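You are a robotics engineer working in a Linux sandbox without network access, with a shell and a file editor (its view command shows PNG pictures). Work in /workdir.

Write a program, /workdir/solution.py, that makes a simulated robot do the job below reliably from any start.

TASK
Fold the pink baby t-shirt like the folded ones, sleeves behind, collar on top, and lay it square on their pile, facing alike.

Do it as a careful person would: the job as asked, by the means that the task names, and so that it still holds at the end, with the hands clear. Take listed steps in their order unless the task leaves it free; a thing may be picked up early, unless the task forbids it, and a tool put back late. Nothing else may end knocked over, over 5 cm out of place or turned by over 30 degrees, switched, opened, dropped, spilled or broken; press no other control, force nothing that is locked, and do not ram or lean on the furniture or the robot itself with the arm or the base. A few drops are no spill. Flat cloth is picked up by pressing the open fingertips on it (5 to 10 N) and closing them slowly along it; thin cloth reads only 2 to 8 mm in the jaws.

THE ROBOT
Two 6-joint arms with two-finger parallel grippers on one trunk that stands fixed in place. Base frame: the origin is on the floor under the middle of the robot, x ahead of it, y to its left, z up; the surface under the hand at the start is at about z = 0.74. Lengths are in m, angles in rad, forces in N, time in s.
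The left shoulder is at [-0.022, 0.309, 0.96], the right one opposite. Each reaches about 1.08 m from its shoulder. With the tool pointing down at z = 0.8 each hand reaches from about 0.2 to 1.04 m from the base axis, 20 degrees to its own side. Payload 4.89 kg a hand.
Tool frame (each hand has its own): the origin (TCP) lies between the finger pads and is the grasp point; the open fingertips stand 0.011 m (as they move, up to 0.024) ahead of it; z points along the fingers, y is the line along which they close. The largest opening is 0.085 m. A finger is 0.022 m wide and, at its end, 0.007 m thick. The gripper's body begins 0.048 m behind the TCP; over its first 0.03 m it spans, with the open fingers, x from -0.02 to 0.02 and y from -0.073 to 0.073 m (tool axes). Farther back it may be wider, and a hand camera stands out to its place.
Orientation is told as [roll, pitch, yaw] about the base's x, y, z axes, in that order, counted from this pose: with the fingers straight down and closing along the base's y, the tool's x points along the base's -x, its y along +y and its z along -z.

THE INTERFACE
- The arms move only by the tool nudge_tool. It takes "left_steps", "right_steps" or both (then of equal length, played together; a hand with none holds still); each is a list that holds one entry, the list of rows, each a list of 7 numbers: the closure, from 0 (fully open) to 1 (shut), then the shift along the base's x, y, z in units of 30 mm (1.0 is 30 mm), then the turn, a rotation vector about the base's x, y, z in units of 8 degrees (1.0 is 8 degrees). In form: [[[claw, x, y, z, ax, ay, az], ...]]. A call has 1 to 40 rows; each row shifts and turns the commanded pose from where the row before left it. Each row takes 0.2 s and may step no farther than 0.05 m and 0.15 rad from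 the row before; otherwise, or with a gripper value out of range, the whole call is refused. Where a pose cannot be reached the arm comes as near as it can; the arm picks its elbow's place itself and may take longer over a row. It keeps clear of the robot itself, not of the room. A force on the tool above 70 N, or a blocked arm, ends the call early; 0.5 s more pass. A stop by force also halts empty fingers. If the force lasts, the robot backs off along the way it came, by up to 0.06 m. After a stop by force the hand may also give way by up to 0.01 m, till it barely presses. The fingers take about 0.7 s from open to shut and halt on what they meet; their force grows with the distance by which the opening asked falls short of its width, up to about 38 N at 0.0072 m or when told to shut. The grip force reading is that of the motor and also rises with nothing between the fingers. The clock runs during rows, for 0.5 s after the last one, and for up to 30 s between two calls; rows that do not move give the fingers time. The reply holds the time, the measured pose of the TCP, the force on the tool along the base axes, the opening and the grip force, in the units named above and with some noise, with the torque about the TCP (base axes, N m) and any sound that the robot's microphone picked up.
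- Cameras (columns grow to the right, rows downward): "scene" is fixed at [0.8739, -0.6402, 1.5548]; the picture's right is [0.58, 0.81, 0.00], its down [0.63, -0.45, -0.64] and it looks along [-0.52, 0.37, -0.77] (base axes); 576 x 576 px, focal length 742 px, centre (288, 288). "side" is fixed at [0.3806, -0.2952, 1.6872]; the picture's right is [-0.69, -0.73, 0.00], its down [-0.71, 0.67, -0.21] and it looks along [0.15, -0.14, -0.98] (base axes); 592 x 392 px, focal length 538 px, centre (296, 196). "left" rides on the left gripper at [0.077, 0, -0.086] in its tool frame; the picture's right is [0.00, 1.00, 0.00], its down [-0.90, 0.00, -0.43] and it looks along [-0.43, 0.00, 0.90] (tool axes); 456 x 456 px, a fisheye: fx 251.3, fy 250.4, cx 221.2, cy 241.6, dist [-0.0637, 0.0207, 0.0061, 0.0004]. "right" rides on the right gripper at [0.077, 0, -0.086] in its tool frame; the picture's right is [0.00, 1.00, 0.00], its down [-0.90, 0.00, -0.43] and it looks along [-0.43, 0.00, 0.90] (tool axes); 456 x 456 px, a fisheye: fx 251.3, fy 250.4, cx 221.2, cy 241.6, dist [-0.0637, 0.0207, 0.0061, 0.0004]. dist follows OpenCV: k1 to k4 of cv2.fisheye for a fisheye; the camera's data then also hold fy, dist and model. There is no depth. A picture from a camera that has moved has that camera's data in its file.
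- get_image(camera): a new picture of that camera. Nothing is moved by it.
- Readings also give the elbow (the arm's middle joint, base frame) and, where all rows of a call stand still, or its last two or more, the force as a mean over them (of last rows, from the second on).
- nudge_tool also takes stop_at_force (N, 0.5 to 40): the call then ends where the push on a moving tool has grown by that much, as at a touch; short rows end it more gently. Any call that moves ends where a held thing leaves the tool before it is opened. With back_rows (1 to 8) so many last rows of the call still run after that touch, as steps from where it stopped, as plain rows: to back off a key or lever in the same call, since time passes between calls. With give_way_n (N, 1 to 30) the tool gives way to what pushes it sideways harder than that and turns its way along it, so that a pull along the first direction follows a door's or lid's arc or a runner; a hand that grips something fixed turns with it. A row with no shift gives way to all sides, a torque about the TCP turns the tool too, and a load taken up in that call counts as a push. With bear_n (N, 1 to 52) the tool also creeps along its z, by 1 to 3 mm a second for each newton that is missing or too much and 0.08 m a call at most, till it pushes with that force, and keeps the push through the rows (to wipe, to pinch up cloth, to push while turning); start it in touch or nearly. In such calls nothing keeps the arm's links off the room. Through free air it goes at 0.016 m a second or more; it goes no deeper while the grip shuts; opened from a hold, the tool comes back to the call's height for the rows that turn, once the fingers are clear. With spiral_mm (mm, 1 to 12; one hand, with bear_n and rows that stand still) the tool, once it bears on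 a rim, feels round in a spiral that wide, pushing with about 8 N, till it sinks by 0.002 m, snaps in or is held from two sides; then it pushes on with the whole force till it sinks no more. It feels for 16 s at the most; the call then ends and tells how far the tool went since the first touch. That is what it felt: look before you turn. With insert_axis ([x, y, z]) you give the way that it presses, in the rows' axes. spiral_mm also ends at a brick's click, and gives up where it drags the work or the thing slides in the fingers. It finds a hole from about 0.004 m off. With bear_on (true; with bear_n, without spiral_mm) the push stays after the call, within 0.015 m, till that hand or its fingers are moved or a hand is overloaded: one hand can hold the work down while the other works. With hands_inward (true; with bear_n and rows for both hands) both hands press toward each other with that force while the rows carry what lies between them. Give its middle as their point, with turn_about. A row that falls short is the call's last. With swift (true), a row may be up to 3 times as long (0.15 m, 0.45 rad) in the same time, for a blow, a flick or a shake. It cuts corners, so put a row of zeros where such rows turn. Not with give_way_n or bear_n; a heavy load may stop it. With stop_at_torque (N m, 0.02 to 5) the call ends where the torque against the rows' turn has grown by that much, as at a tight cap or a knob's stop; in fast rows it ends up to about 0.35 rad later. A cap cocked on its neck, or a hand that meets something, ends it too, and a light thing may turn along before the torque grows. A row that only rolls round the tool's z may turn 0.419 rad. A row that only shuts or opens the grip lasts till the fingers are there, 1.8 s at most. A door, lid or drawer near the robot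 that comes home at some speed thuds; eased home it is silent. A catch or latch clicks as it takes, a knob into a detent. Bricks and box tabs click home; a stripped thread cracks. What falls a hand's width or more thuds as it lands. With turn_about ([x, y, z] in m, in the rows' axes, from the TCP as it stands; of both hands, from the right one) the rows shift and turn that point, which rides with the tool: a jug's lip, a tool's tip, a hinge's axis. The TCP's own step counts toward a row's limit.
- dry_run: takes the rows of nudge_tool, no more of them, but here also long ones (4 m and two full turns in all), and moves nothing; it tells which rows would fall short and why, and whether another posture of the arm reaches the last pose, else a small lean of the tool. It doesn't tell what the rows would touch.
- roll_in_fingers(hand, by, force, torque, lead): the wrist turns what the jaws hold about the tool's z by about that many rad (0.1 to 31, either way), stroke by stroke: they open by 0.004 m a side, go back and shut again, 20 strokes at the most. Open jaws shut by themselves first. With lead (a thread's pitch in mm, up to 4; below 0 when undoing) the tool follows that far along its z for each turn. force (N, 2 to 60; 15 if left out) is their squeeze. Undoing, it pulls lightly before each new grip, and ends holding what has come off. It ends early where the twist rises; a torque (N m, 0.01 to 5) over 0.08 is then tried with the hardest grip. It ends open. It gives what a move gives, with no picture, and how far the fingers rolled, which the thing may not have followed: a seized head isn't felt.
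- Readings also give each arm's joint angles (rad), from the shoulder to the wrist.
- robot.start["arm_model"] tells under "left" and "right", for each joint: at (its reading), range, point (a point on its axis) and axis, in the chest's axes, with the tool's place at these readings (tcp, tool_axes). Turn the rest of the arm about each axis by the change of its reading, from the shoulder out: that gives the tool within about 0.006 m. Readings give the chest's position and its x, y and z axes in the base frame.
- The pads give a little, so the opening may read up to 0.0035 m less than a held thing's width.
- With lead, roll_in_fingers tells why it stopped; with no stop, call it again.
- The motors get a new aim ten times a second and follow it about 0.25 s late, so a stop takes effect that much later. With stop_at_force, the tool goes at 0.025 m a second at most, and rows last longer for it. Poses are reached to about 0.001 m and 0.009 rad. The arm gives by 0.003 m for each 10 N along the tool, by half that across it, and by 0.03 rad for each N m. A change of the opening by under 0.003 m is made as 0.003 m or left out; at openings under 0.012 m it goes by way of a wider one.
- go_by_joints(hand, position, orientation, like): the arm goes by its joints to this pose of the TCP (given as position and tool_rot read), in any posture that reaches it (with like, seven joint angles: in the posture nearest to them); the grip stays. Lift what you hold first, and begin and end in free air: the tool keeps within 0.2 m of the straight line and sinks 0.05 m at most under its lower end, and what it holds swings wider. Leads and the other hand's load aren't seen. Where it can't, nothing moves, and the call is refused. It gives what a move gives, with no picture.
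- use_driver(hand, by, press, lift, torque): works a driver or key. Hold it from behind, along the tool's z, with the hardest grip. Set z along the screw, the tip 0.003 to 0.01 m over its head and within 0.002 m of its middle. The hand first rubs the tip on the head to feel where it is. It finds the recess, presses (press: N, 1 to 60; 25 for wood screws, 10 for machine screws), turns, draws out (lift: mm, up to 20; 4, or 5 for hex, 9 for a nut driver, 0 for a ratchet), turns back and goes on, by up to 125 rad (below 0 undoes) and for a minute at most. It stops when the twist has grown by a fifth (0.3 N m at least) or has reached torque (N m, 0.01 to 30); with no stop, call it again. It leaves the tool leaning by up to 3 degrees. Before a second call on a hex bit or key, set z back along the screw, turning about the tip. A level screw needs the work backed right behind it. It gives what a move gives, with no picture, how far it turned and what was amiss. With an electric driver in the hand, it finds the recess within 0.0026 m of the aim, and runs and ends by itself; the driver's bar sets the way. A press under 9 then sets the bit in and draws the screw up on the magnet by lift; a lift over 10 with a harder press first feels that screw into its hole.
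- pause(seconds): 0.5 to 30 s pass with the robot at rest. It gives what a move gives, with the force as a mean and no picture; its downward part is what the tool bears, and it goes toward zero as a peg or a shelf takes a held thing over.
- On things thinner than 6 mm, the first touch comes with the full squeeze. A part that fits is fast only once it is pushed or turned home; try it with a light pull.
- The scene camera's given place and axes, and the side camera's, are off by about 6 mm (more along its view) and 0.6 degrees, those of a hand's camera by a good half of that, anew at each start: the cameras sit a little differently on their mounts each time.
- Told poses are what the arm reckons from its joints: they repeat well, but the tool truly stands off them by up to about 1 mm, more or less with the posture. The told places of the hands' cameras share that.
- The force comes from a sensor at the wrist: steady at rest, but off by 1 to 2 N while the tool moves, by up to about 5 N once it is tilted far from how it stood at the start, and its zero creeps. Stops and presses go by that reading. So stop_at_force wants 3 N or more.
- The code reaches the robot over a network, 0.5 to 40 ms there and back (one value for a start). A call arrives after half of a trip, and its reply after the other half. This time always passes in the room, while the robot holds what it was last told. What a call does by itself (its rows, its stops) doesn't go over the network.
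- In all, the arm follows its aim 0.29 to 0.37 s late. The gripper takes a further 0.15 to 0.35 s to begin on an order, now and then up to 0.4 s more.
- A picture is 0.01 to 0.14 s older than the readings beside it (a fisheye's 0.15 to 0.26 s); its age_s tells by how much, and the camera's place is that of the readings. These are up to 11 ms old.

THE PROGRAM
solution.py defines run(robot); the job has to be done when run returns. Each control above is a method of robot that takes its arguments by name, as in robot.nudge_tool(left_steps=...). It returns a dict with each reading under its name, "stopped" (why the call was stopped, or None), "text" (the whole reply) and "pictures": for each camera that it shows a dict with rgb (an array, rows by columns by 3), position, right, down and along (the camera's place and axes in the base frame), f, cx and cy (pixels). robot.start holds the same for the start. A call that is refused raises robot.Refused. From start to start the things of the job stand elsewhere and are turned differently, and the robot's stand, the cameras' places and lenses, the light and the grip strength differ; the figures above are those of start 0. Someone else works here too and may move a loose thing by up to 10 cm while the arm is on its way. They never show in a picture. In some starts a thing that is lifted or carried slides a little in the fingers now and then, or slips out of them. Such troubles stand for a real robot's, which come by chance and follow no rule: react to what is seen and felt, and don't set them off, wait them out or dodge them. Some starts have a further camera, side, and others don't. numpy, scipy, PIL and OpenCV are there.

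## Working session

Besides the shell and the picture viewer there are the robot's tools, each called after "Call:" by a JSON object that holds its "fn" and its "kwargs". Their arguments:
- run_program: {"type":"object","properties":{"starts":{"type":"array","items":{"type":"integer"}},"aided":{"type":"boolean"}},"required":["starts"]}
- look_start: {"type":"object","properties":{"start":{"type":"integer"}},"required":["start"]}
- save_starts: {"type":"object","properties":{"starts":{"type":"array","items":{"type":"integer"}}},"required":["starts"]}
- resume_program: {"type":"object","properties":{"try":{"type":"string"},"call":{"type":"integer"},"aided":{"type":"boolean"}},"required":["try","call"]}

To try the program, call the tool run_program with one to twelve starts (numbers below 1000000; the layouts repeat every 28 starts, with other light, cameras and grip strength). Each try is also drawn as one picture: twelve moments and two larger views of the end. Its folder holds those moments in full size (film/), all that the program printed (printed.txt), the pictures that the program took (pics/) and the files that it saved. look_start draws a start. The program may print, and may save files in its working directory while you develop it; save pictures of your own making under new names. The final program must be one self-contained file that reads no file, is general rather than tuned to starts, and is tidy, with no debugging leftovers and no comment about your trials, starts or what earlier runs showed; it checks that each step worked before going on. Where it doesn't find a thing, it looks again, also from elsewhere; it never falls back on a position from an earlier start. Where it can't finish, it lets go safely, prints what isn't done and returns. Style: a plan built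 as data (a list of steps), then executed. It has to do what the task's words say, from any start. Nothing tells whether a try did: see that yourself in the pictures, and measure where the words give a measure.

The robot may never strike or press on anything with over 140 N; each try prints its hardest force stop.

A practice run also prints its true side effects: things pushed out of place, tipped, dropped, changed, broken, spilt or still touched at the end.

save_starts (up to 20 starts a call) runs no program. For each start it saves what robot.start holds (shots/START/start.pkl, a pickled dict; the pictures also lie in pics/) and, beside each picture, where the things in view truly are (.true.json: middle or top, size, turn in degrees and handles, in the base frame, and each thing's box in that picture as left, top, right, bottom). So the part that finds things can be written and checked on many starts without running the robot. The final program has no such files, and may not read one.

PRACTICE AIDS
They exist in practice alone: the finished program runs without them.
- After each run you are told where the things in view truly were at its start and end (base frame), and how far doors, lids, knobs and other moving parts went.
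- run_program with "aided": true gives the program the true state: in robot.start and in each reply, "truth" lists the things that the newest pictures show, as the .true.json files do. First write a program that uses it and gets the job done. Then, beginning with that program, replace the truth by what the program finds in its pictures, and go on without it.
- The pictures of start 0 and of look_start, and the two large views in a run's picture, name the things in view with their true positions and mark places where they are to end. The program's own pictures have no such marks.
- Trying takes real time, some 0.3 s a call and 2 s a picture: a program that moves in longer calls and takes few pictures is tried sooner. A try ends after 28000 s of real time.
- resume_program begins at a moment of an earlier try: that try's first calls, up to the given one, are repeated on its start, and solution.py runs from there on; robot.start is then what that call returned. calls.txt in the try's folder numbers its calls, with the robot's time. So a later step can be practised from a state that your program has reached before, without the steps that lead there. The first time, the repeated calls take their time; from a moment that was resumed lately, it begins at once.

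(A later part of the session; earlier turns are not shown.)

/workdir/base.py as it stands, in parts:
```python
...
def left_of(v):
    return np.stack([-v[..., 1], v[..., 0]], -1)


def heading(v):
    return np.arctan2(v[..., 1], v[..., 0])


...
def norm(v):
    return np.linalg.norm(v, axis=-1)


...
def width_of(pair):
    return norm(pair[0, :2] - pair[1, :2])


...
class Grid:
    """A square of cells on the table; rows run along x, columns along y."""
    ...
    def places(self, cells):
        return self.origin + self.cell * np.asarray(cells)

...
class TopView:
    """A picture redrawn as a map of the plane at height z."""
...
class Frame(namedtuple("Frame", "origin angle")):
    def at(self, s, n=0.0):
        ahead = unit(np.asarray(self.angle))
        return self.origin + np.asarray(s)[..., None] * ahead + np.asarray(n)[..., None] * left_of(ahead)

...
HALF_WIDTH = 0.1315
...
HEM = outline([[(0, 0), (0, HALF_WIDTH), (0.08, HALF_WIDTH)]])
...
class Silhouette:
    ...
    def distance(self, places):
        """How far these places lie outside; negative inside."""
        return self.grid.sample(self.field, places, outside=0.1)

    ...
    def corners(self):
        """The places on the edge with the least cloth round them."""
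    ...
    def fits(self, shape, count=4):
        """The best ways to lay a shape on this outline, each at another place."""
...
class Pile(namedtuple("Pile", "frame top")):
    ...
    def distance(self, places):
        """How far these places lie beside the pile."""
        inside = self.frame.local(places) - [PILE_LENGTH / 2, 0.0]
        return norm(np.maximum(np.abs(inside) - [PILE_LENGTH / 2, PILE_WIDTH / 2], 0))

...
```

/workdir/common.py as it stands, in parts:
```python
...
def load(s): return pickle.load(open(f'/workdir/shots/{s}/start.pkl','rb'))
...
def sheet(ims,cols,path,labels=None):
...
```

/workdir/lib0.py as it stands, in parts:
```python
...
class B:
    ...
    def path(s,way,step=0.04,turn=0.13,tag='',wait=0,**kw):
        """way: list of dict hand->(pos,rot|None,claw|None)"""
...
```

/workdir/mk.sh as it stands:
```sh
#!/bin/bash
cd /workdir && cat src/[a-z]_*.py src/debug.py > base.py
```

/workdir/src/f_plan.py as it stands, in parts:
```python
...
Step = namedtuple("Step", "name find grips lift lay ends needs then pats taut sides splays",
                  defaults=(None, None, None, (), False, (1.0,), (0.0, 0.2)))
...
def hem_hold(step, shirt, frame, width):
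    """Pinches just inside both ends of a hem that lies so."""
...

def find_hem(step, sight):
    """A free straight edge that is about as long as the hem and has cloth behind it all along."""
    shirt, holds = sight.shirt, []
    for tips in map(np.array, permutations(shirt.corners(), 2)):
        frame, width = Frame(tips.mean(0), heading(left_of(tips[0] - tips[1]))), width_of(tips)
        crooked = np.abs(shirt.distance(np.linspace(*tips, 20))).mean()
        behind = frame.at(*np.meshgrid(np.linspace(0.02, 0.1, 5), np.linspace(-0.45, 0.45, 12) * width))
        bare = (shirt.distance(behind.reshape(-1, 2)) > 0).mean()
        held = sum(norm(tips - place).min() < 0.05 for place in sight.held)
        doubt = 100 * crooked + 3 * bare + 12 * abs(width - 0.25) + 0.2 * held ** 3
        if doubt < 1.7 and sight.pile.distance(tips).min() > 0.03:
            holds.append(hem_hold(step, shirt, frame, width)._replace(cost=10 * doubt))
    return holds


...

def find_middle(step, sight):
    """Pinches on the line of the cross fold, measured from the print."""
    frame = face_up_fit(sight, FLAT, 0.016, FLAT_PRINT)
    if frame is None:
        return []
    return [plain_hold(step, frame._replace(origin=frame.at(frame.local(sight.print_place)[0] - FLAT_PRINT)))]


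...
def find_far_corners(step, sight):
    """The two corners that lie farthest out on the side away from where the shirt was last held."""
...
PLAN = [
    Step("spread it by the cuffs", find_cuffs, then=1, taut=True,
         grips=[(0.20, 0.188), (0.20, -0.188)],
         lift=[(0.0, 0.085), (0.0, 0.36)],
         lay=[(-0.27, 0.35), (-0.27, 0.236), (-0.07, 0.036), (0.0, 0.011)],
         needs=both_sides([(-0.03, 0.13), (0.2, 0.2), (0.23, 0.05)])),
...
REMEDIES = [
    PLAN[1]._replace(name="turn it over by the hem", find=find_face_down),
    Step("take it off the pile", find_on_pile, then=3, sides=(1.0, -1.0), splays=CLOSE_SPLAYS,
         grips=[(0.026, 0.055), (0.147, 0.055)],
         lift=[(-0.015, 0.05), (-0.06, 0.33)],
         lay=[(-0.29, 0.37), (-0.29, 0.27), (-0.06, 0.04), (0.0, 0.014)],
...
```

```bash
cd /workdir; cat src/g_*.py; cat src/h_*.py; cat src/debug.py
```

```text
# ------------------------------------------------------------------- routes

# The poses of both hands (an array of waypoints by hands by 6) over the pinch, at it, through
# the lift and the carry, through the lay, and clear above its end.
Route = namedtuple("Route", "cost poses")
HOVER = 0.07
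CARRY_POINTS = 2
NO_WAY = 100.0
LADEN_LEAN = 0.45      # keeps the hand off the shirt while the fingertips push the pile under it


def is_clear(hand, poses, pile):
    """Whether the arm reaches all these poses without touching the table or the pile."""
    stance = posture(hand, poses)
    centres, radii = arm_balls(hand, poses)
    ground = np.full(centres.shape[:-1], TABLE_Z)
    if pile:
        ground[pile.distance(centres[..., :2]) < radii + 0.01] = pile.top
    return bool(stance.spare.min() > 0.004 and np.abs(stance.roll).max() < MOST_ROLL
                and (centres[..., 2] - radii > ground + 0.002).all())


def is_safe(rows, pile):
    return (all(is_clear(hand, rows[:, i], pile) for i, hand in enumerate(HANDS))
            and arm_gap(rows[:, 0], rows[:, 1]).min() > 0.008)


def rows_through(poses):
    return rows_between(poses[0], [Way(*pair) for pair in poses[1:]])


def drawn_in(poses, width):
    """The poses of both hands, no farther apart than that; the hand with more reach to spare yields."""
    yields = np.argmax([posture(hand, poses[:, i]).spare.mean() for i, hand in enumerate(HANDS)])
    line = poses[:, yields, :2] - poses[:, 1 - yields, :2]
    poses = poses.copy()
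    poses[:, yields, :2] -= line * np.maximum(1 - width / norm(line), 0)[:, None]
    return poses


def track(step, hold, target, surface):
    """The places, heights and pleat headings of both pinches, waypoint by waypoint."""
    def shifted(places, path, sense):
        across = sense * left_of(places[1] - places[0]) / width_of(places)
        return [places + np.reshape(u, (-1, 1))[::int(hold.side)] * across for u, _ in path]

    ends = target.at(hold.ends[:, 0], hold.ends[:, 1])
    if hold.frame:
        ends += (ends - ends[::-1]) * (width_of(hold.places) / width_of(ends) - 1) / 2
    lift = [(0.0, HOVER), (0.0, 0.005 if hold.floor == TABLE_Z else 0.015)] + step.lift
    lay = step.lay + [(step.lay[-1][0] + 0.005, 0.08)]
    before, after = shifted(hold.places, lift, 1.0), shifted(ends, lay, hold.sense)
    lines = before[-1][1] - before[-1][0], ends[1] - ends[0]
    turn = wrap(heading(lines[1]) - heading(lines[0]))
    shares = np.linspace(0, 1, CARRY_POINTS + 2)[1:-1]
    between = []
    for k in shares:
        line = unit(heading(lines[0]) + k * turn) * ((1 - k) * norm(lines[0]) + k * norm(lines[1]))
        between.append((1 - k) * before[-1].mean(0) + k * after[0].mean(0) + np.outer([-0.5, 0.5], line))
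    low, high = hold.floor + np.array([z for _, z in lift]), surface + np.array([z for _, z in lay])
    heights = np.concatenate([low, low[-1] + shares * (high[0] - low[-1]), high])
    turns = turn + wrap(heading(ends - ends[::-1]) - turn - hold.outward)
    progress = np.concatenate([np.zeros(len(lift)), shares, np.ones(len(lay))])
    return np.array(before + between + after), heights, hold.outward + progress[:, None] * turns


def hand_routes(hand, places, heights, outward, splay, pile):
    """The ways for one hand to follow a track, with its camera on the outer or the inner side."""
    toward, most = radial(hand, places), np.where(heights > heights[-2] + 0.05, 1.15, 0.7)
    toward[:2] = unit(outward[0]) * np.sign(unit(outward[0]) @ toward[0])
    most[:2] = 0.55
    poses = np.column_stack([places, heights, outward, -splay * unit(outward)])
    poses, leans = within_reach(hand, poses, toward, most)
    poses[:2, 4:] = poses[np.argmax(leans[:2]), 4:]
    poses[-2, 2] += 0.02 * abs(poses[-2, 4:] @ left_of(unit(outward[-2])))
    cost = 3 * norm(poses[1, 4:]) ** 2 + 2 * leans[-2] ** 2 + (leans ** 2).mean()
    routes = []
    for camera_inside in (0, 1):
        poses = unwound(hand, poses + [0, 0, 0, np.pi, 0, 0])
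        if is_clear(hand, poses, pile):
            routes.append(Route(cost + 0.03 * camera_inside + 0.02 * abs(posture(hand, poses).roll.mean()), poses))
    return routes


def best_route(step, hold, target, pile):
    """The easiest way for the two hands to do a step, or None."""
    places, heights, outward = track(step, hold, target, TABLE_Z if step.needs else pile.top)
    routes = []
    for order in ((0, 1), (1, 0)):
        line = places[:, order[0]] - places[:, order[1]]
        if (line[:, 1] < -0.6 * norm(line)).any():
            continue
        options = {hand: [] for hand in HANDS}
        for splay in step.splays:
            for hand, k in zip(HANDS, order):
                options[hand] += [(route, arm_balls(hand, route.poses))
                                  for route in hand_routes(hand, places[:, k], heights, outward[:, k], splay, pile)]
            if not (options["left"] or options["right"]):
                break
            for (left, a), (right, b) in product(options["left"], options["right"]):
                gap = ball_gap(a, b).min()
                if gap > 0.02:
                    routes.append(Route(left.cost + right.cost + 5 * max(0.045 - gap, 0),
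                                        np.stack([left.poses, right.poses], 1)))
            if routes:
                break
    return min(routes, key=lambda route: route.cost, default=None)


def free_places(step, side, room, piles):
    """For each direction, a few frames near both arms where the laid shirt has room, and what each costs."""
    corners = np.array(step.needs + step.needs[:1]) * [1.0, side]
    rim = np.vstack([np.linspace(a, b, 5)[:-1] for a, b in zip(corners[:-1], corners[1:])] + [corners.mean(0)])
    centres = room.grid.all_places()[::4, ::4].reshape(-1, 2)
    centres = centres[room.distance(centres) < -0.06]
    far = sum(np.maximum(norm(centres - BASE[h][:2]) - 0.6, 0) ** 2 for h in HANDS)
    for angle in np.radians(np.arange(-180, 180, 15)):
        origins = centres - rim[-1, 0] * unit(angle) - rim[-1, 1] * left_of(unit(angle))
        points = Frame(origins[:, None], angle).at(rim[:, 0], rim[:, 1])
        slack = np.min([-room.distance(points)] + [pile.distance(points) - 0.015 for pile in piles], (0, 2))
        crowding = (np.maximum(0.03 - slack, 0) / 0.03) ** 2
        rank = np.where(slack > -0.008, crowding + 5 * far, np.inf)
        for _ in range(4):
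            best = np.argmin(rank)
            if np.isfinite(rank[best]):
                yield Frame(origins[best], angle), crowding[best]
            rank[norm(centres - centres[best]) < 0.04] = np.inf


def cost_ahead(step, frame, pile, floor=TABLE_Z):
    """What a step costs if the shirt lies so."""
    routes = [best_route(step, plain_hold(step, frame, side, floor), frame if step.needs else pile.frame, pile)
              for side in step.sides]
    return min((route.cost for route in routes if route), default=NO_WAY)


def choose_route(step, holds, room, pile):
    """The poses for a step, with the place of the lay picked for the sake of the next step; or None."""
    piles = [pile, find_berth(pile, room)] if step.then == len(PLAN) - 1 else [pile]
    options = []
    for hold in holds:
        for target, cost in free_places(step, hold.side, room, piles) if step.needs else [(pile.frame, 0.0)]:
            route = best_route(step, hold, target, pile)
            if route and step.needs:
                cost += cost_ahead(PLAN[step.then], target, piles[-1])
                cost += 0.5 * max(abs(wrap(target.angle - pile.frame.angle)) - 1.4, 0)
                if hold.frame:
                    cost += 0.1 * abs(wrap(target.angle - hold.frame.angle))
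            if route:
                options.append((cost + hold.cost + route.cost, route.poses))
    for cost, poses in sorted(options, key=lambda option: option[0]):
        narrow = drawn_in(poses, width_of(poses[1]))
        if is_safe(rows_through(poses), pile) and (not step.taut or is_safe(rows_through(narrow), pile)):
            DEBUG and debug_route(step, cost, poses)
            return poses
    return None


def slide_route(pile, shift, lean, room):
    """The poses with which one hand slides the pile along one of its axes with its open fingers; or None."""
    direction = shift / norm(shift)
    half = np.abs(pile.frame.local(pile.frame.origin + direction)) @ [PILE_LENGTH / 2, PILE_WIDTH / 2]
    contact = pile.centre - (half + 0.011) * direction
    if room.distance(contact - 0.06 * direction) > -0.03 or room.distance(pile.centre + shift) > -half - 0.01:
        return None
    stroke = norm(shift) + 0.04 * lean      # leaning fingers first go in under the pile's round edge
    path = [(-0.035, 0.13), (-0.035, -0.002), (stroke, -0.002), (stroke - 0.04, -0.002), (stroke - 0.05, 0.13)]
    for hand in sorted(HANDS, key=lambda h: norm(contact - BASE[h][:2])):
        poses = np.array([pose_of(contact + u * direction, TABLE_Z + z, heading(direction), lean * direction)
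                          for u, z in path])
        poses = unwound(hand, within_reach(hand, poses, radial(hand, poses), 0.3)[0])
        poses[:, 2] += 0.045 * np.abs(poses[:, 4:] @ left_of(direction))
        poses = np.array([[pose if h == hand else PARK[h] for h in HANDS] for pose in poses])
        if is_safe(rows_through(poses), None):
            return poses
    return None


def axis_shifts(pile, distance):
    return distance * unit(pile.frame.angle + np.pi / 2 * np.arange(4))


def find_berth(pile, room):
    """Where both hands can lay the shirt on the pile: where it stands, or slid a little along an axis."""
    def cost(shift, turn):
        centre, angle = pile.centre + shift + [0.01, 0.0], pile.frame.angle + turn
        there = Pile(Frame(centre - PILE_LENGTH / 2 * unit(angle), angle), pile.top)
        return cost_ahead(PLAN[-1], there.shifted(np.array([-0.1, -0.5 * centre[1]])).frame, there, pile.top)

    if cost(0.0, 0.0) < NO_WAY:
        return pile
    options = [(NO_WAY, pile)]
    for distance in (0.08, 0.12, 0.16, 0.20, 0.24):
        for shift in sorted(axis_shifts(pile, distance), key=lambda shift: norm(pile.centre + shift))[:2]:
            berth = pile.shifted(shift)
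            ways = slide_route(pile, shift, 0.0, room), slide_route(berth, -shift, LADEN_LEAN, room)
            if all(way is not None for way in ways):
                options.append((np.mean([cost(shift, turn) for turn in (-0.1, 0.0, 0.1)]) + 3 * distance, berth))
    return min(options, key=lambda option: option[0])[1]


# ---------------------------------------------------------------------- job

CAMERA_UP, CAMERA_BACK = 0.11, 0.077      # a hand's camera, from the fingertips
MOST_STEPS = 24


class Job:
    def __init__(self, robot):
        self.hands = Hands(robot)
        self.fixed_cameras = [name for name in robot.start["pictures"] if name not in HANDS]
        self.overview = list(robot.start["pictures"].values())
        self.survey = []
        self.pile = None
        self.room = None
        self.home = None      # where the pile stood, once it has been slid away
        self.held = []
        self.doubted = np.full(2, np.inf)

    def travel(self, left, right, rest=0):
        """Take the empty hands to these poses by a way on which they touch nothing."""
        start = self.hands.poses()
        goal = Way(left, right, FAST, rest)
        high = [leant_out(h, pose_of(p, max(p[2], 0.95), p[3], p[4:])) for h, p in zip(HANDS, (left, right))]
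        for ways in ([], [Way(*high)], [Way(start[0], PARK["right"]), Way(left, PARK["right"])],
                     [Way(PARK["left"], start[1]), Way(PARK["left"], right)],
                     [Way(PARK["left"], start[1]), Way(PARK["left"], PARK["right"]), Way(*high)],
                     [Way(start[0], PARK["right"]), Way(PARK["left"], PARK["right"]), Way(*high)]):
            if is_safe(rows_between(start, ways + [goal])[2:], self.pile):
                return self.hands.follow(ways + [goal])
        raise Trouble("the arms have no free way")

    def send(self, hand, pose, claw, rest=0):
        """Take one hand to a pose and park the other."""
        self.hands.claw = {h: claw if h == hand else OPEN for h in HANDS}
        self.travel(*(pose if h == hand else PARK[h] for h in HANDS), rest=rest)

    def look(self, place, floor, aside=0.0):
        """A picture of a place from above, taken by the nearer hand."""
        hand = nearer_hand(place)
        ahead = radial(hand, place)
        height = TABLE_Z + (0.45 if floor == TABLE_Z else 0.42) - CAMERA_UP
        for back in np.arange(0.0, 0.4, 0.01):
            pose = pose_of(place + (CAMERA_BACK - 0.03 - back) * ahead + aside * left_of(ahead), height, heading(ahead))
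            if posture(hand, pose).spare > 0.015:
                break
        self.send(hand, pose, OPEN, rest=2)
        return self.hands.picture(hand)

    def feel(self, place, z):
        """The height of a surface that is seen at about z, found by a light touch."""
        hand = nearer_hand(place)
        self.send(hand, leant_out(hand, pose_of(place, z + 0.03, heading(radial(hand, place)))), SHUT)
        top = self.hands.touch(hand)
        self.let_go()
        DEBUG and log('TOP', z, top)
        return top

    def search(self, what, test, see, place):
        """Look at a place; if the thing is not there, look for it with all cameras and from elsewhere."""
        for lookout in (None, (0.65, -0.25), (0.65, 0.25), (0.85, 0.0), None):
            for _ in range(3):
                if place is None:
                    break
                found, centre = see(place)
                if found and norm(centre - place) < 0.06:
                    return found
                place = centre
            pictures = [self.look(np.array(lookout), TABLE_Z)] if lookout else []
            place = rough_place(pictures + [self.hands.picture(name) for name in self.fixed_cameras], test)
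        raise Trouble(f"{what} is not to be seen")

    def see_shirt(self, place):
        floor = self.floor_at(place)
        picture = self.look(place, floor)
        sight = read_shirt(picture, place, floor, self.pile, self.held)
        if sight is None:
            return None, None
        if self.room is None:
            self.room = free_room(self.survey + [picture], self.pile)
        return sight if self.floor_at(sight.shirt.centre) == floor else None, sight.shirt.centre

    def floor_at(self, place):
        return self.pile.top if self.pile.distance(place) == 0 else TABLE_Z

    def see_pile(self, place):
        def top_shape():
            view = TopView(picture, Grid(place, 0.25, CELL), top - 0.008)
            return largest_patch(green_cells(view), view.grid, 0.012)

        top = self.pile.top if self.pile else TABLE_Z + 0.06
        picture = self.look(place, top)
        shape = top_shape()
        if shape and self.pile is None and norm(shape.centre - place) < 0.06:
            self.survey = [picture, self.look(shape.centre, top, aside=-0.12)]
            top = self.feel(shape.centre, top_height(self.survey, shape.centre))
            shape = top_shape()
        if shape is None:
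            return None, None
        fit = shape.fits(PACKET)[0]
        DEBUG and log('PILE', np.round(fit.frame.at(0.087), 4), round(np.degrees(fit.frame.angle), 1), top, fit.misfit)
        return Pile(fit.frame, top) if fit.misfit < 0.012 else None, shape.centre

    def find_pile(self, place):
        self.pile = self.search("the pile", plainly_green, self.see_pile, place)

    def find_shirt(self, place):
        return self.search("the shirt", plainly_pink, self.see_shirt, place)

    def check_unmoved(self, sight, poses):
        """Make sure that the hands, hovering over their pinches, still see the cloth where it was."""
        if norm(sight.shirt.centre - self.doubted) < 0.005:
            return
        for hand, pose in zip(HANDS, poses):
            view = TopView(self.hands.picture(hand), Grid(pose, 0.12, 0.002), pose[2] - HOVER + 0.006)
            places = view.grid.all_places()
            depth = sight.shirt.distance(places)
            near = (norm(places - pose[:2]) < 0.045) & (view.bright > 60) & (np.abs(depth) > 0.006)
            DEBUG and log('   hover', hand, round((pink_cells(view) != (depth < 0))[near].mean(), 3))
            if near.any() and (pink_cells(view) != (depth < 0))[near].mean() > 0.15:
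                self.doubted = sight.shirt.centre
                raise Trouble("the shirt has been moved")

    def perform(self, step, poses, sight):
        """Pinch, lift, carry, lay and let go."""
        hands = self.hands
        first_lay = len(poses) - 1 - len(step.lay)
        route = drawn_in(poses, width_of(poses[1])) if step.taut else poses
        hands.claw = dict.fromkeys(HANDS, READY)
        self.travel(*route[0], rest=1)
        self.check_unmoved(sight, route[0])
        hands.follow([Way(*route[1], GENTLE)])
        try:
            hands.pinch()
            hands.check_hold()
            hands.follow([Way(*p, CARRY) for p in route[2:first_lay]] + [Way(*route[first_lay], CARRY, 3)])
            DEBUG and debug_fault(self, step)
            hands.check_hold()
            if step.taut:
                route = drawn_in(poses, hands.stretch(poses[first_lay]))
                hands.check_hold()
            hands.follow([Way(*p, GENTLE) for p in route[first_lay + 1:-1]])
        except Slip:
            self.put_down(step, route)
            raise
        finally:
            self.held = hands.poses()[:, :2]
        self.let_go()
        side = np.sign(self.pile.frame.local(self.held)[:, 1].mean())
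        for s, n in step.pats:
            self.pat(self.pile.frame.at(s, side * n))

    def pat(self, place):
        """Press a side fold on the pile flat, with both fingertips in line along it."""
        hand = nearer_hand(place)
        ahead = heading(radial(hand, place))
        yaw = ahead + wrap(2 * (self.pile.frame.angle - ahead) + np.pi) / 2
        for height in (0.09, 0.02):
            self.send(hand, leant_out(hand, pose_of(place, self.pile.top + height, yaw)), NARROW)
        self.hands.press(hand, 8, 5)
        self.let_go()

    def put_down(self, step, route):
        """After a slip, lay down what the hands still hold: back where it lay, or on along the route."""
        hands = self.hands
        for _ in range(4):
            lines = np.linspace(route[1:-2, :, :3], route[2:-1, :, :3], 20)
            passed = 1 + norm(lines - hands.poses()[:, :3]).sum(-1).min(0).argmin()
            onward = len(hands.holding()) == 2 or passed >= (3 if step.needs else len(route) - 4)
            rest = route[passed + 1:-1] if onward else route[passed:0:-1]
            try:
                return hands.follow([Way(*p, GENTLE) for p in rest]) if hands.holding() else None
            except Slip:
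                continue

    def let_go(self):
        """Open the fingers and lift the hands clear."""
        hands = self.hands
        if SHUT in hands.claw.values():
            hands.grip(RELEASE)
        poses = hands.poses()
        poses[:, 2] = np.maximum(poses[:, 2], np.minimum(poses[:, 2] + HOVER, TABLE_Z + 0.15))
        hands.follow([Way(*(leant_out(h, p) for h, p in zip(HANDS, poses)), CARRY)])

    def slide(self, shift, lean):
        """Slide the pile along the one of its axes that is nearest to that shift."""
        direction = max(axis_shifts(self.pile, 1.0), key=lambda axis: axis @ shift)
        shift = direction * (direction @ shift)
        poses = slide_route(self.pile, shift, lean, self.room)
        if poses is None:
            raise Trouble("the arms have no way to slide the pile")
        self.hands.claw = dict.fromkeys(HANDS, OPEN)
        self.travel(*poses[0])
        self.hands.follow([Way(*pair, step) for pair, step in zip(poses[1:], (GENTLE, 0.01, GENTLE, GENTLE))])
        self.pile = self.pile.shifted(shift)

    def fetch_pile(self, shirt):
        """Look at the pile anew, and slide it within the reach of both hands if it stands too far."""
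        self.find_pile(self.pile.centre)
        berth = find_berth(self.pile, self.room)
        if berth is not self.pile and berth.distance(shirt.rim).min() > 0:
            self.home = self.pile.centre if self.home is None else self.home
            self.slide(berth.centre - self.pile.centre, 0.0)
            self.find_pile(berth.centre)

    def return_pile(self):
        """Slide the pile back till it is seen where it stood."""
        slides = 0
        while self.home is not None and norm(self.home - self.pile.centre) > 0.03:
            if slides == 3:
                raise Trouble("the pile is not back in its place")
            slides += 1
            self.slide(self.home - self.pile.centre, LADEN_LEAN)
            place, top = self.pile.centre, self.pile.top
            view = TopView(self.look(place, top), Grid(place, 0.25, CELL), top + 0.01)
            shape = largest_patch(pink_cells(view) | green_cells(view), view.grid, 0.012)
            if shape is None:
                raise Trouble("the pile is not to be seen")
            self.pile = self.pile.shifted(shape.centre - place)
            DEBUG and log('PILE back', self.pile.centre - self.home)

    def draw_nearer(self, shirt):
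        """Drag the shirt with one hand toward where both hands reach it, and give where it then lies."""
        goals = shirt.centre + 0.15 * unit(np.arange(0.0, 2 * np.pi, 0.3))
        goals = goals[(self.room.distance(goals) < -0.1) & (self.pile.distance(goals) > 0.15)]
        if not len(goals) or self.pile.distance(shirt.centre) < 0.03:
            raise Trouble("the shirt lies so that the hands cannot take it up")
        goal = min(goals, key=lambda place: max(norm(place - BASE[h][:2]) for h in HANDS))
        hand = nearer_hand(shirt.centre)
        yaw = heading(radial(hand, shirt.centre))
        for height in (0.12, 0.025):
            self.send(hand, leant_out(hand, pose_of(shirt.centre, TABLE_Z + height, yaw)), READY)
        self.hands.pinch([hand])
        self.send(hand, leant_out(hand, pose_of(goal, TABLE_Z + 0.04, yaw)), SHUT)
        self.let_go()
        return goal

    def advance(self, sight, tried):
        """Do the furthest step that applies and has not just been tried twice; give where the shirt then lies."""
        for step in PLAN[::-1] + REMEDIES:
            holds = step.find(step, sight)
            if not holds or (tried[-2:] == [step.name] * 2 and step is not REMEDIES[-1]):
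                continue
            if not step.needs:
                self.fetch_pile(sight.shirt)
            poses = choose_route(step, holds, self.room, self.pile)
            if poses is None:
                continue
            tried.append(step.name)
            try:
                self.perform(step, poses, sight)
            except Trouble as trouble:
                DEBUG and log('TROUBLE', trouble)
                self.let_go()
                return sight.shirt.centre
            if not step.needs:
                return self.pile.centre
            return (0.6 * poses[-2, :, :2] + 0.4 * poses[-1 - len(step.lay), :, :2]).mean(0)
        tried.append("draw it nearer")
        return self.draw_nearer(sight.shirt)

    def work(self):
        self.find_pile(rough_place(self.overview, plainly_green))
        sight = self.find_shirt(rough_place(self.overview, plainly_pink))
        tried = []
        while faults_of(sight):
            if len(tried) == MOST_STEPS:
                raise Trouble("the shirt " + " and ".join(faults_of(sight)))
            sight = self.find_shirt(self.advance(sight, tried))
        DEBUG and debug_end(self)
        if self.home is not None:
            self.return_pile()
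            if self.find_shirt(self.pile.centre).green > MOST_GREEN:
                raise Trouble("the shirt has shifted on the pile while that was slid back")

    def park(self):
        self.send("left", PARK["left"], OPEN)
        DEBUG and self.hands.picture('scene')


def run(robot):
    job = Job(robot)
    for part in (job.work, job.let_go, job.return_pile, job.park):
        try:
            part()
        except Trouble as trouble:
            print(f"Not done: {trouble}.")


import time as _time, builtins as _b
DEBUG = True
_T0 = _time.time()
def log(*a):
    with open('log.txt', 'a') as f: _b.print(*a, file=f)
def debug_call(hands, rows):
    L = hands.reading
    n = len(next(iter(rows.values())))
    log(f"   call {n} rows t={L['time_s']} wall={_time.time()-_T0:.0f}", *[f"| {h[0]} {np.round(hands.pose(h),3).tolist()} F={L[h+'_contact_force']} o={L[h+'_opening']}" for h in HANDS], L['stopped'] or '')
    if L['stopped'] or 'short' in L['text']: log('   TEXT', [l for l in L['text'].split('\n') if 'short' in l or 'stop' in l])
def debug_route(step, cost, poses):
    log(f"ROUTE {step.name}: cost {cost:.2f} pinch {poses[1,:,:2].round(3).tolist()} end {poses[-2,:,:2].round(3).tolist()}",
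        'lean pinch', np.round(np.degrees(norm(poses[1,:,4:]))), 'max', np.round(np.degrees(norm(poses[:,:,4:]).max(0))), 'end', np.round(np.degrees(norm(poses[-2,:,4:]))),
        'gap %.3f' % arm_gap(poses[:,0], poses[:,1]).min())
def debug_fault(job, step):
    pass
_N=[0]
def debug_sight(view, shirt, white):
    from PIL import Image
    im=np.clip(view.rgb,0,255).astype('u1')
    for q in shirt.rim: im[tuple(np.round((q-shirt.grid.origin)/shirt.grid.cell).astype(int))]=(0,0,0)
    _N[0]+=1
    Image.fromarray(im[::-1,::-1]).save(f'sight{_N[0]:02d}.png')
    log('SIGHT',_N[0],'centre',np.round(shirt.centre,3),'area %.4f white %.5f'%(shirt.area,white.sum()*shirt.grid.cell**2),
        *['%s %.1f (%.3f %.3f %.0f)'%(k,1000*f.misfit,*f.frame.origin,np.degrees(f.frame.angle)) for k,sh in dict(hem=HEM,flat=FLAT,half=HALVED).items() for f in shirt.fits(sh)[:1] if f.misfit<0.03])
def debug_end(job):
    pass
```

```bash
cd /workdir; cat tmp/p9.py; cat tmp/env.py; cat tmp/dev_fault.py; cat tmp/dev_end.py; cat tmp/mkst.py; diff src_v5/f_plan.py src/f_plan.py; diff src_v5/e_shape.py src/e_shape.py
```

```text
from env import *
base.debug_sight=lambda *a:None
out=pickle.load(open(sys.argv[1],'rb'))
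out=eval('['+sys.argv[2]+']',{'o':out}) if len(sys.argv)>2 else out
ims=[];lab=[]
for k,(s,p,room,name) in enumerate(out):
    if not len(s.held): s=s._replace(held=np.array([[.4,.4],[.4,-.4]]))
    g=Grid(s.shirt.centre,.24,.48/172);im=np.ascontiguousarray(np.clip(TopView(p,g,.746).rgb,0,255).astype('u1'))
    px=lambda q:tuple(int(v) for v in ((q-g.origin)/g.cell)[::-1])
    for q in s.held: cv2.circle(im,px(q),3,(0,255,255),-1)
    steps=[st for st in PLAN[::-1]+REMEDIES if st.find(st,s)]
    H=sorted(find_hem(PLAN[1],s),key=lambda h:h.cost)
    for h in H[::-1]: cv2.line(im,px(h.places[0]),px(h.places[1]),(255,255,0) if h is H[0] else (255,255,255),2 if h is H[0] else 1)
    H2=find_far_corners(REMEDIES[-1],s)
    if H2: cv2.line(im,px(H2[0].places[0]),px(H2[0].places[1]),(0,0,255),1)
    ims.append(im[::-1,::-1]);lab.append(f"{name.split()[0]} {''.join(st.name[0] if st.name[0]!='s' else st.name[1] for st in steps)} {H[0].cost if H else 0:.0f}")
sheet(ims,9,'a.png',lab)
import sys,glob,time,pickle,os
sys.path.insert(0,'/workdir');sys.path.insert(0,'/workdir/tmp')
from common import *
import base
from base import *
base.log=print
np.set_printoptions(linewidth=200,suppress=True,precision=3)
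def why(step,hold,target,pile,extra=0,orders=((0,1),(1,0))):
    places, heights, outward = track(step, hold, target, TABLE_Z if step.needs else pile.top)
    keep=base.is_clear;base.is_clear=lambda *a:True
    for a,b in orders:
        line = places[:, a] - places[:, b]
        if (line[:, 1] < -0.6 * norm(line)).any(): continue
        R={h:list(hand_routes(h,places[:,k],heights,outward[:,k],step.splays[0]+extra,pile)) for h,k in (('left',a),('right',b))}
        for h in HANDS:
            for r in R[h]:
                st=posture(h,r.poses);c,rad=arm_balls(h,r.poses);g=np.full(c.shape[:-1],TABLE_Z);g[pile.distance(c[...,:2])<rad+.01]=pile.top
                print(h,'spare',(st.spare*1000).astype(int),'roll %.1f %.1f'%(st.roll.min(),st.roll.max()),'gnd',((c[...,2]-rad-g).min(-1)*1000).astype(int),'lean',np.degrees(norm(r.poses[:,4:])).astype(int))
        for l in R['left']:
            for r in R['right']: print('gap',(arm_gap(l.poses,r.poses)*1000).astype(int))
    base.is_clear=keep
def true_pile(s):
    T=[t for t in truth(s%28) if 'folded' in t['name']]
    t=max(T,key=lambda t:t['centre'][2]) if T else (dict(centre=[.914,.274,.79],yaw=-135) if s%28==7 else dict(centre=[.838,.004,.79],yaw=-95))
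    a=np.radians(t['yaw']+90);return Pile(Frame(np.array(t['centre'][:2])-.087*unit(a),a),0.8)
def true_heap(s):
    return np.array([t for t in truth(s%28) if 'pink' in t['name']][0]['centre'][:2])

_done=set()
def case(job):
    return min(CASES,key=lambda c:norm(np.array(c[0])-(job.pile.centre if job.home is None else job.home)))[1]
def debug_fault(job, step):
    c=case(job)
    if c[0]=='slip' and step is PLAN[c[1]] and 'f' not in _done:
        _done.add('f'); log('TROUBLE injected',c)
        for claw in (RELEASE,SHUT): job.hands.call({c[2]:[[claw]+[0.0]*6]*2})
_advance=Job.advance
def advance(self,sight,tried):
    if case(self)[0]=='drag' and 'f' not in _done:
        _done.add('f'); return self.draw_nearer(sight.shirt)
    return _advance(self,sight,tried)
Job.advance=advance
_see=Job.find_shirt; _faults=faults_of; _J=[]
def find_shirt(self,place):
    _J[:]=[self]; s=_see(self,place)
    if _done and s.floor==TABLE_Z: _done.add('off')
    return s
Job.find_shirt=find_shirt
def faults_of(sight):
    f=_faults(sight)
    if not f and case(_J[0])[0]=='redo' and 'off' not in _done:
        _done.add('f'); return ['injected']
    return f
MOST_STEPS=12
CASES=[([0.751, 0.026], ('slip', 0, 'left')), ([0.655, -0.02], ('slip', 1, 'right')), ([0.872, 0.314], ('slip', 2, 'left')), ([0.739, 0.24], ('slip', 3, 'right')), ([0.488, 0.168], ('redo',)), ([0.628, -0.042], ('drag',))]

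from PIL import Image
def debug_end(job):
    F=job.pile.frame; d=unit(F.angle); best=None
    for lean in (1.0,0.8,0.6):
        for hand in HANDS:
            p=unwound(hand,pose_of(F.at(-0.08),job.pile.top+0.045,F.angle,lean*d))
            if best is None and is_safe(np.array([[p if h==hand else PARK[h] for h in HANDS]]),job.pile) and p[0]>0.38: best=hand,p
    if best is None: return
    try:
        up=best[1]+[0,0,0.06,0,0,0]
        job.send(best[0],up,OPEN); job.send(best[0],best[1],OPEN,rest=2)
        r=job.hands.robot.get_image(camera=best[0])
        Image.fromarray(r['pictures'][best[0]]['rgb'][::-1,::-1]).save('ob_0.png')
        log('TOPZ',[t.get('top_z') for t in r.get('truth',[]) if 'pink' in t['name']])
        job.send(best[0],up,OPEN)
    except Trouble as t: log('TROUBLE',t)
# states of tries: each sight that led to a route, with the pinch that was made
from p6 import *
def states(d):
    log=open(d+'/log.txt').read().split('\n')
    pile,room,S,pics=scene(d)
    high=[p for p in pics if p['position'][2]>1.175]
    held=[];k=0;last=None;out=[]
    for l in log:
        if l.startswith('   call 1 rows'): held=np.array([eval(x)[:2] for x in re.findall(r'\| [lr] (\[.*?\])',l)])
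        if l.startswith('SIGHT'):
            c=np.array(list(map(float,re.search(r'centre \[([^\]]*)\]',l)[1].split())))
            last=None
            if pile.distance(c)>0 and k<len(high):
                s=read_shirt(high[k],c,TABLE_Z,pile,held);last=(s,high[k]);k+=1
        if l.startswith('ROUTE') and last is not None:
            out.append((*last,room,l));last=None
    if last is not None: out.append((*last,room,''))
    return out
if __name__=='__main__':
    ims=[];lab=[];ALL=[]
    for a in sys.argv[1:]:
      for d in sorted(glob.glob('../runs/'+a)):
        for k,(s,p,room,l) in enumerate(states(d)):
            if s is None: continue
            g=Grid(s.shirt.centre,.25,.5/222);im=np.ascontiguousarray(np.clip(TopView(p,g,.746).rgb,0,255).astype('u1'))
            px=lambda q:tuple(int(v) for v in ((q-g.origin)/g.cell)[::-1])
            for q in s.held: cv2.circle(im,px(q),3,(0,255,255),-1)
            if l:
                pin=np.array(eval(re.search(r'pinch (\[\[.*?\]\])',l)[1]));cv2.line(im,px(pin[0]),px(pin[1]),(0,0,255),1)
            ims.append(im[::-1,::-1]);lab.append(f"{d.split('start')[1]}:{k} {l.split(':')[0][-9:]}");ALL.append((s,p,room,lab[-1]))
    sheet(ims,7,'a.png',lab);pickle.dump(ALL,open('last_states.pkl','wb'))
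65a66,74
> def hem_hold(step, shirt, frame, width):
>     """Pinches just inside both ends of a hem that lies so."""
>     hold = plain_hold(step, frame)
>     places = frame.at(hold.ends[:, 0], hold.ends[:, 1] * width / (2 * HALF_WIDTH))
>     places = [set_in(shirt, set_in(shirt, place, -unit(frame.angle), 0.013), unit(outward), 0.017)
>               for place, outward in zip(places, hold.outward)]
>     return hold._replace(places=np.array(places))
> 
> 
67,69c76,92
<     """A pinch at each end of the hem; a shirt that lies open without showing its print is turned over."""
<     fit = sight.shirt.fits(HEM)[0]
<     if fit.misfit > 0.009 or sight.shirt.area < 0.055:
---
>     """A free straight edge that is about as long as the hem and has cloth behind it all along."""
>     shirt, holds = sight.shirt, []
>     for tips in map(np.array, permutations(shirt.corners(), 2)):
>         frame, width = Frame(tips.mean(0), heading(left_of(tips[0] - tips[1]))), width_of(tips)
>         crooked = np.abs(shirt.distance(np.linspace(*tips, 20))).mean()
>         behind = frame.at(*np.meshgrid(np.linspace(0.02, 0.1, 5), np.linspace(-0.45, 0.45, 12) * width))
>         bare = (shirt.distance(behind.reshape(-1, 2)) > 0).mean()
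>         held = sum(norm(tips - place).min() < 0.05 for place in sight.held)
>         doubt = 100 * crooked + 3 * bare + 12 * abs(width - 0.25) + 0.2 * held ** 3
>         if doubt < 1.7 and sight.pile.distance(tips).min() > 0.03:
>             holds.append(hem_hold(step, shirt, frame, width)._replace(cost=10 * doubt))
>     return holds
> 
> 
> def find_face_down(step, sight):
>     fit = sight.shirt.fits(FLAT)[0]
>     if fit.misfit > 0.012 or sight.print_place is not None:
71,77c94,95
<     hold = plain_hold(step, fit.frame)
<     places = [set_in(sight.shirt, set_in(sight.shirt, place, -unit(fit.frame.angle), 0.013), unit(outward), 0.017)
<               for place, outward in zip(hold.places, hold.outward)]
<     hold = hold._replace(places=np.array(places))
<     if sight.print_place is None and sight.shirt.area > 0.078:
<         hold = hold._replace(ends=hold.ends[::-1], sense=-1.0)
<     return [hold]
---
>     hold = hem_hold(step, sight.shirt, fit.frame, 2 * HALF_WIDTH)
>     return [hold._replace(ends=hold.ends[::-1], sense=-1.0)]
102,113c120,128
< def find_corners(step, sight):
<     """Pinches at two corners, best at the ends of a straight edge as long as the hem; not those last held."""
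<     holds = []
<     for pair in permutations(sight.shirt.corners(), 2):
<         tips, inward, shares = (np.array(part) for part in zip(*pair))
<         width = norm(tips[0] - tips[1])
<         edge = sight.shirt.distance(np.linspace(*tips, 20))
<         crooked = min(np.abs(edge).mean() + edge.max(), 0.04)
<         again = all(norm(tips - place).min() < 0.05 for place in sight.held)
<         cost = 80 * max(abs(width - 0.235) - 0.035, 0) + 200 * crooked + 40 * np.maximum(shares - 0.3, 0).sum()
<         if width > 0.13 and sight.pile.distance(tips).min() > 0.04:
<             holds.append(Hold(tips + 0.018 * inward, heading(-inward), np.array(step.grips), cost=cost + 12 * again))
---
> def find_far_corners(step, sight):
>     """The two corners that lie farthest out on the side away from where the shirt was last held."""
>     shirt, holds = sight.shirt, []
>     away = Frame(shirt.centre, heading(shirt.centre - sight.held.mean(0)))
>     for tips in map(np.array, permutations(shirt.corners(), 2)):
>         s, n = away.local(tips).T
>         if width_of(tips) > 0.13 and sight.pile.distance(tips).min() > 0.04:
>             holds.append(Hold(tips + 0.018 * shirt.inward(tips), heading(tips - tips[::-1]), np.array(step.grips),
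>                               cost=-40 * (s.sum() + 1.3 * np.ptp(n))))
151a167
>     PLAN[1]._replace(name="turn it over by the hem", find=find_face_down),
157c173
<     Step("shake it out by two corners", find_corners, then=1, taut=True,
---
>     Step("shake it out by the far corners", find_far_corners, then=1, taut=True,
57a58
>         self.cover = ndimage.gaussian_filter(mask.astype(np.float32), 0.02 / grid.cell)
71a73,76
>     def inward(self, places):
>         """The directions from these places on the edge into the cloth."""
>         return unit(heading(np.stack([self.grid.sample(slope, places) for slope in np.gradient(self.cover)], -1)))
> 
73,76c78,79
<         """The sharpest corners, each as its place, the direction into it and the share of cloth round it."""
<         cover = ndimage.gaussian_filter(self.mask.astype(np.float32), 0.02 / self.grid.cell)
<         inward = unit(heading(np.stack([self.grid.sample(slope, self.rim) for slope in np.gradient(cover)], -1)))
<         shares = self.grid.sample(cover, self.rim)
---
>         """The places on the edge with the least cloth round them."""
>         shares = self.grid.sample(self.cover, self.rim)
78,81c81,83
<         while shares.min() < 0.42:
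<             k = np.argmin(shares)
<             found.append((self.rim[k], inward[k], shares[k]))
<             shares[norm(self.rim - self.rim[k]) < 0.06] = np.inf
---
>         while shares.min() < 0.41:
>             found.append(self.rim[np.argmin(shares)])
>             shares[norm(self.rim - found[-1]) < 0.06] = np.inf
```

```bash
cd /workdir; ./mk.sh; cd tmp; python - <<'E'
import pickle,sys
sys.path.insert(0,'/workdir')
import base
for f in ('stA.pkl','stB.pkl'):
    o=pickle.load(open(f,'rb'));print(f,len(o),[x[3].split()[0] for x in o])
E
python p9.py stA.pkl '*o[:63]'
```

```text
stA.pkl 106 ['57:0', '57:1', '57:2', '57:3', '57:4', '57:5', '57:6', '57:7', '57:8', '57:9', '57:10', '57:11', '57:12', '61:0', '61:1', '61:2', '61:3', '61:4', '61:5', '61:6', '61:7', '61:8', '61:9', '78:0', '78:1', '78:2', '78:3', '78:4', '78:5', '78:6', '78:7', '78:8', '78:9', '78:10', '78:11', '78:12', '65:0', '65:1', '65:2', '65:3', '65:4', '65:5', '65:6', '65:7', '65:8', '65:9', '80:0', '80:1', '80:2', '80:3', '80:4', '80:5', '80:6', '80:7', '80:8', '80:9', '80:10', '80:11', '97:0', '97:1', '97:2', '97:3', '97:4', '97:5', '97:6', '97:7', '97:8', '97:9', '97:10', '69:0', '69:1', '69:2', '69:3', '69:4', '69:5', '69:6', '51:0', '51:1', '51:2', '51:3', '51:4', '51:5', '51:6', '51:7', '51:8', '51:9', '51:10', '51:11', '51:12', '51:13', '51:14', '51:15', '51:16', '51:17', '51:18', '51:19', '51:20', '51:21', '51:22', '51:23', '51:24', '41:0', '41:1', '41:2', '41:3', '41:4']
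stB.pkl 60 ['29:0', '29:1', '29:2', '29:3', '31:0', '31:1', '31:2', '31:3', '33:0', '33:1', '33:2', '33:3', '35:0', '35:1', '35:2', '35:3', '36:0', '36:1', '36:2', '36:3', '37:0', '37:1', '37:2', '37:3', '48:0', '48:1', '48:2', '48:3', '49:0', '49:1', '49:2', '49:3', '50:0', '50:1', '50:2', '50:3', '52:0', '52:1', '52:2', '52:3', '59:0', '59:1', '59:2', '59:3', '76:0', '76:1', '76:2', '76:3', '77:0', '77:1', '77:2', '77:3', '79:0', '79:1', '79:2', '79:3', '64:0', '64:1', '64:2', '64:3']
```

View /workdir/tmp/a.png

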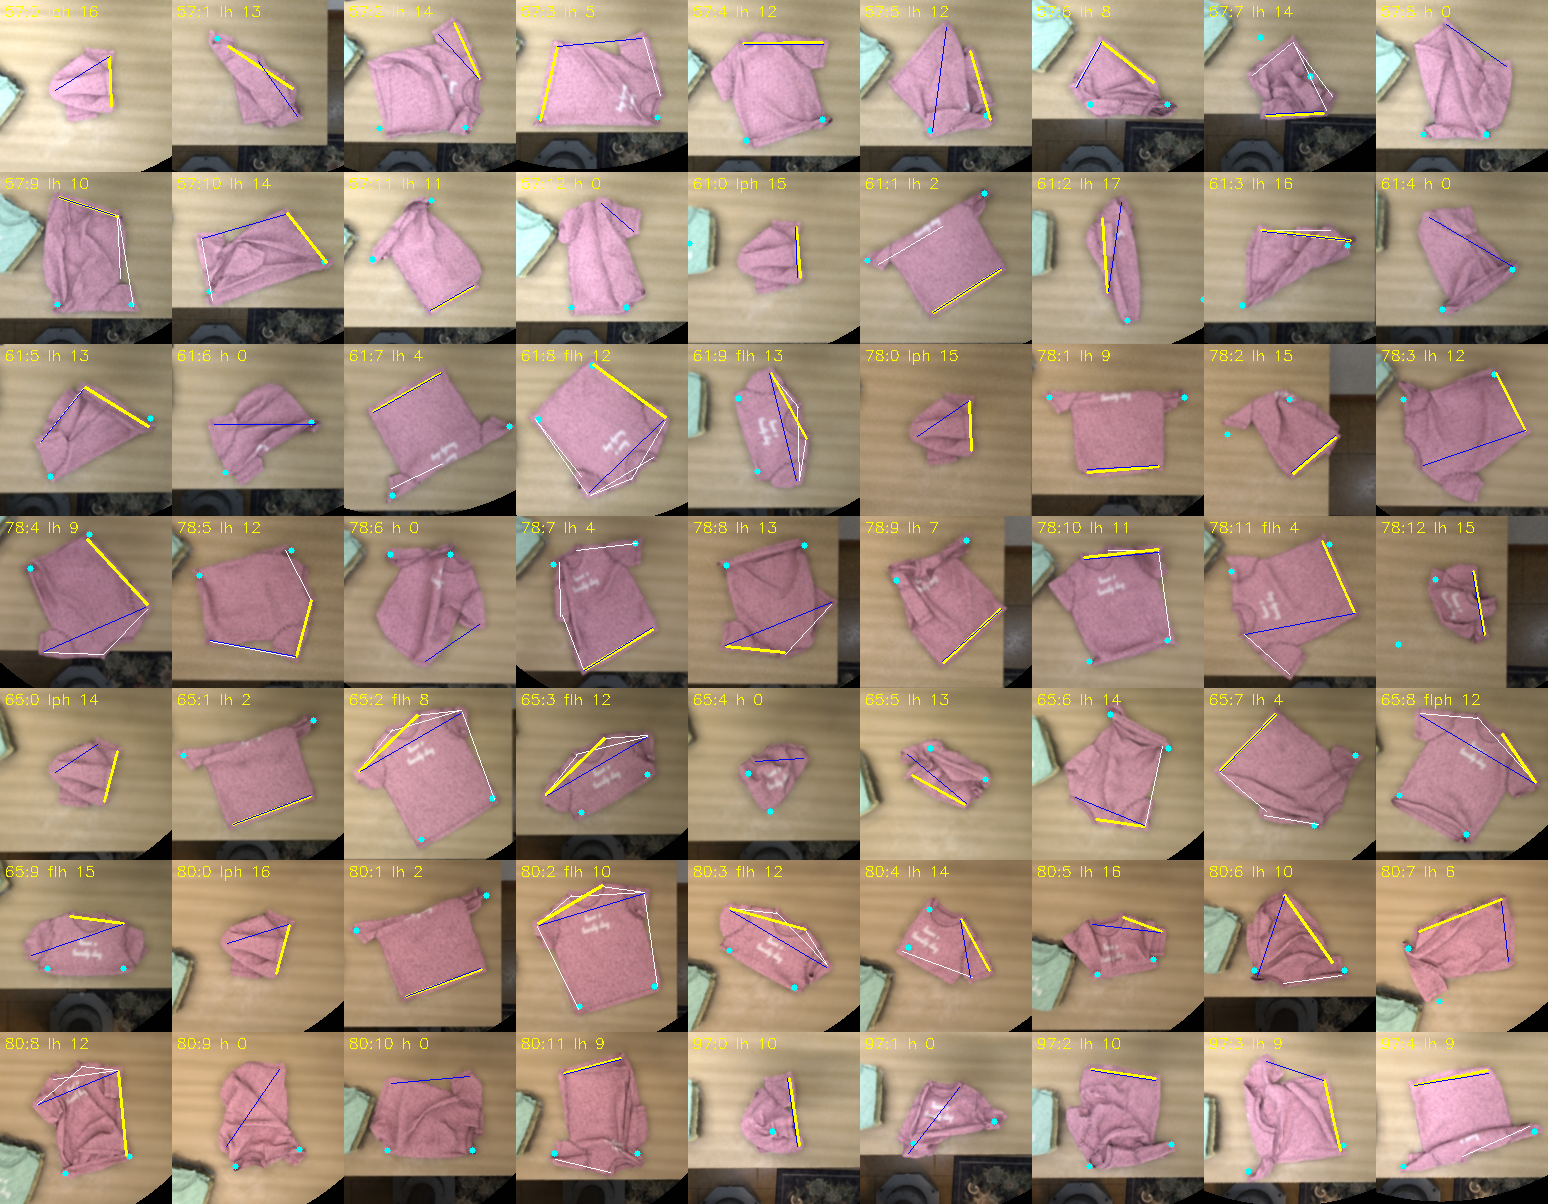

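```bash
cd /workdir; python - <<'E'
import re
p='src/f_plan.py';s=open(p).read()
a=s.index('def find_hem(step, sight):');b=s.index('def find_middle(step, sight):')
s=s[:a]+'''def find_hem(step, sight):
    """A pinch at each end of the hem; a shirt that lies open without showing its print is turned over."""
    fit = sight.shirt.fits(HEM)[0]
    if fit.misfit > 0.012 or sight.shirt.area < 0.055:
        return []
    hold = hem_hold(step, sight.shirt, fit.frame, 2 * HALF_WIDTH)
    if sight.print_place is None and sight.shirt.area > 0.078:
        hold = hold._replace(ends=hold.ends[::-1], sense=-1.0)
    return [hold]


'''+s[b:]
a=s.index('def find_far_corners(step, sight):')
s=s[:a]+'''def find_edge(step, sight):
    """A free straight edge that is about as long as the hem and has cloth behind it all along."""
    shirt, holds = sight.shirt, []
    for tips in map(np.array, permutations(shirt.corners(), 2)):
        frame, width = Frame(tips.mean(0), heading(left_of(tips[0] - tips[1]))), width_of(tips)
        crooked = np.abs(shirt.distance(np.linspace(*tips, 20))).mean()
        behind = frame.at(*np.meshgrid(np.linspace(0.02, 0.1, 5), np.linspace(-0.45, 0.45, 12) * width))
        bare = (shirt.distance(behind.reshape(-1, 2)) > 0).mean()
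        held = sum(norm(tips - place).min() < 0.05 for place in sight.held)
        doubt = 100 * crooked + 3 * bare + 12 * abs(width - 0.25) + 0.2 * held ** 3
        if doubt < 1.4 and shirt.area > 0.035 and sight.pile.distance(tips).min() > 0.03:
            holds.append(hem_hold(step, shirt, frame, width)._replace(cost=10 * doubt))
    return holds


'''+s[a:]
s=s.replace('''    PLAN[1]._replace(name="turn it over by the hem", find=find_face_down),
''','')
s=s.replace('''    Step("shake it out by the far corners"''','''    PLAN[1]._replace(name="lay it out by a straight edge", find=find_edge),
    Step("shake it out by the far corners"''')
open(p,'w').write(s)
E
./mk.sh; cd tmp; cat > p9.py <<'E'
from env import *
base.debug_sight=lambda *a:None
out=pickle.load(open(sys.argv[1],'rb'))
out=eval('['+sys.argv[2]+']',{'o':out}) if len(sys.argv)>2 else out
ims=[];lab=[]
for k,(s,p,room,name) in enumerate(out):
    if not len(s.held): s=s._replace(held=np.array([[.4,.4],[.4,-.4]]))
    g=Grid(s.shirt.centre,.24,.48/172);im=np.ascontiguousarray(np.clip(TopView(p,g,.746).rgb,0,255).astype('u1'))
    px=lambda q:tuple(int(v) for v in ((q-g.origin)/g.cell)[::-1])
    for q in s.held: cv2.circle(im,px(q),3,(0,255,255),-1)
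    ALL=PLAN[::-1]+REMEDIES
    col=[(0,255,0),(0,255,0),(255,255,0),(255,0,0),(0,0,0),(255,255,255),(0,0,255)]
    t=''
    for i,st in enumerate(ALL):
        H=sorted(st.find(st,s),key=lambda h:h.cost)
        if H:
            cv2.line(im,px(H[0].places[0]),px(H[0].places[1]),col[i],2 if not t else 1);t+='SMHCOEF'[i]
            if i==2: t+='%.0f'%(1000*s.shirt.fits(HEM)[0].misfit)
            if i==5: t+='%.0f'%H[0].cost
    ims.append(im[::-1,::-1]);lab.append(f"{name.split()[0]} {t} {s.shirt.area*1000:.0f}")
sheet(ims,9,'a.png',lab)
E
python p9.py stA.pkl '*o[:63]'; cp a.png a1.png; python p9.py stA.pkl '*o[63:]'
```

```text
(no output)
```

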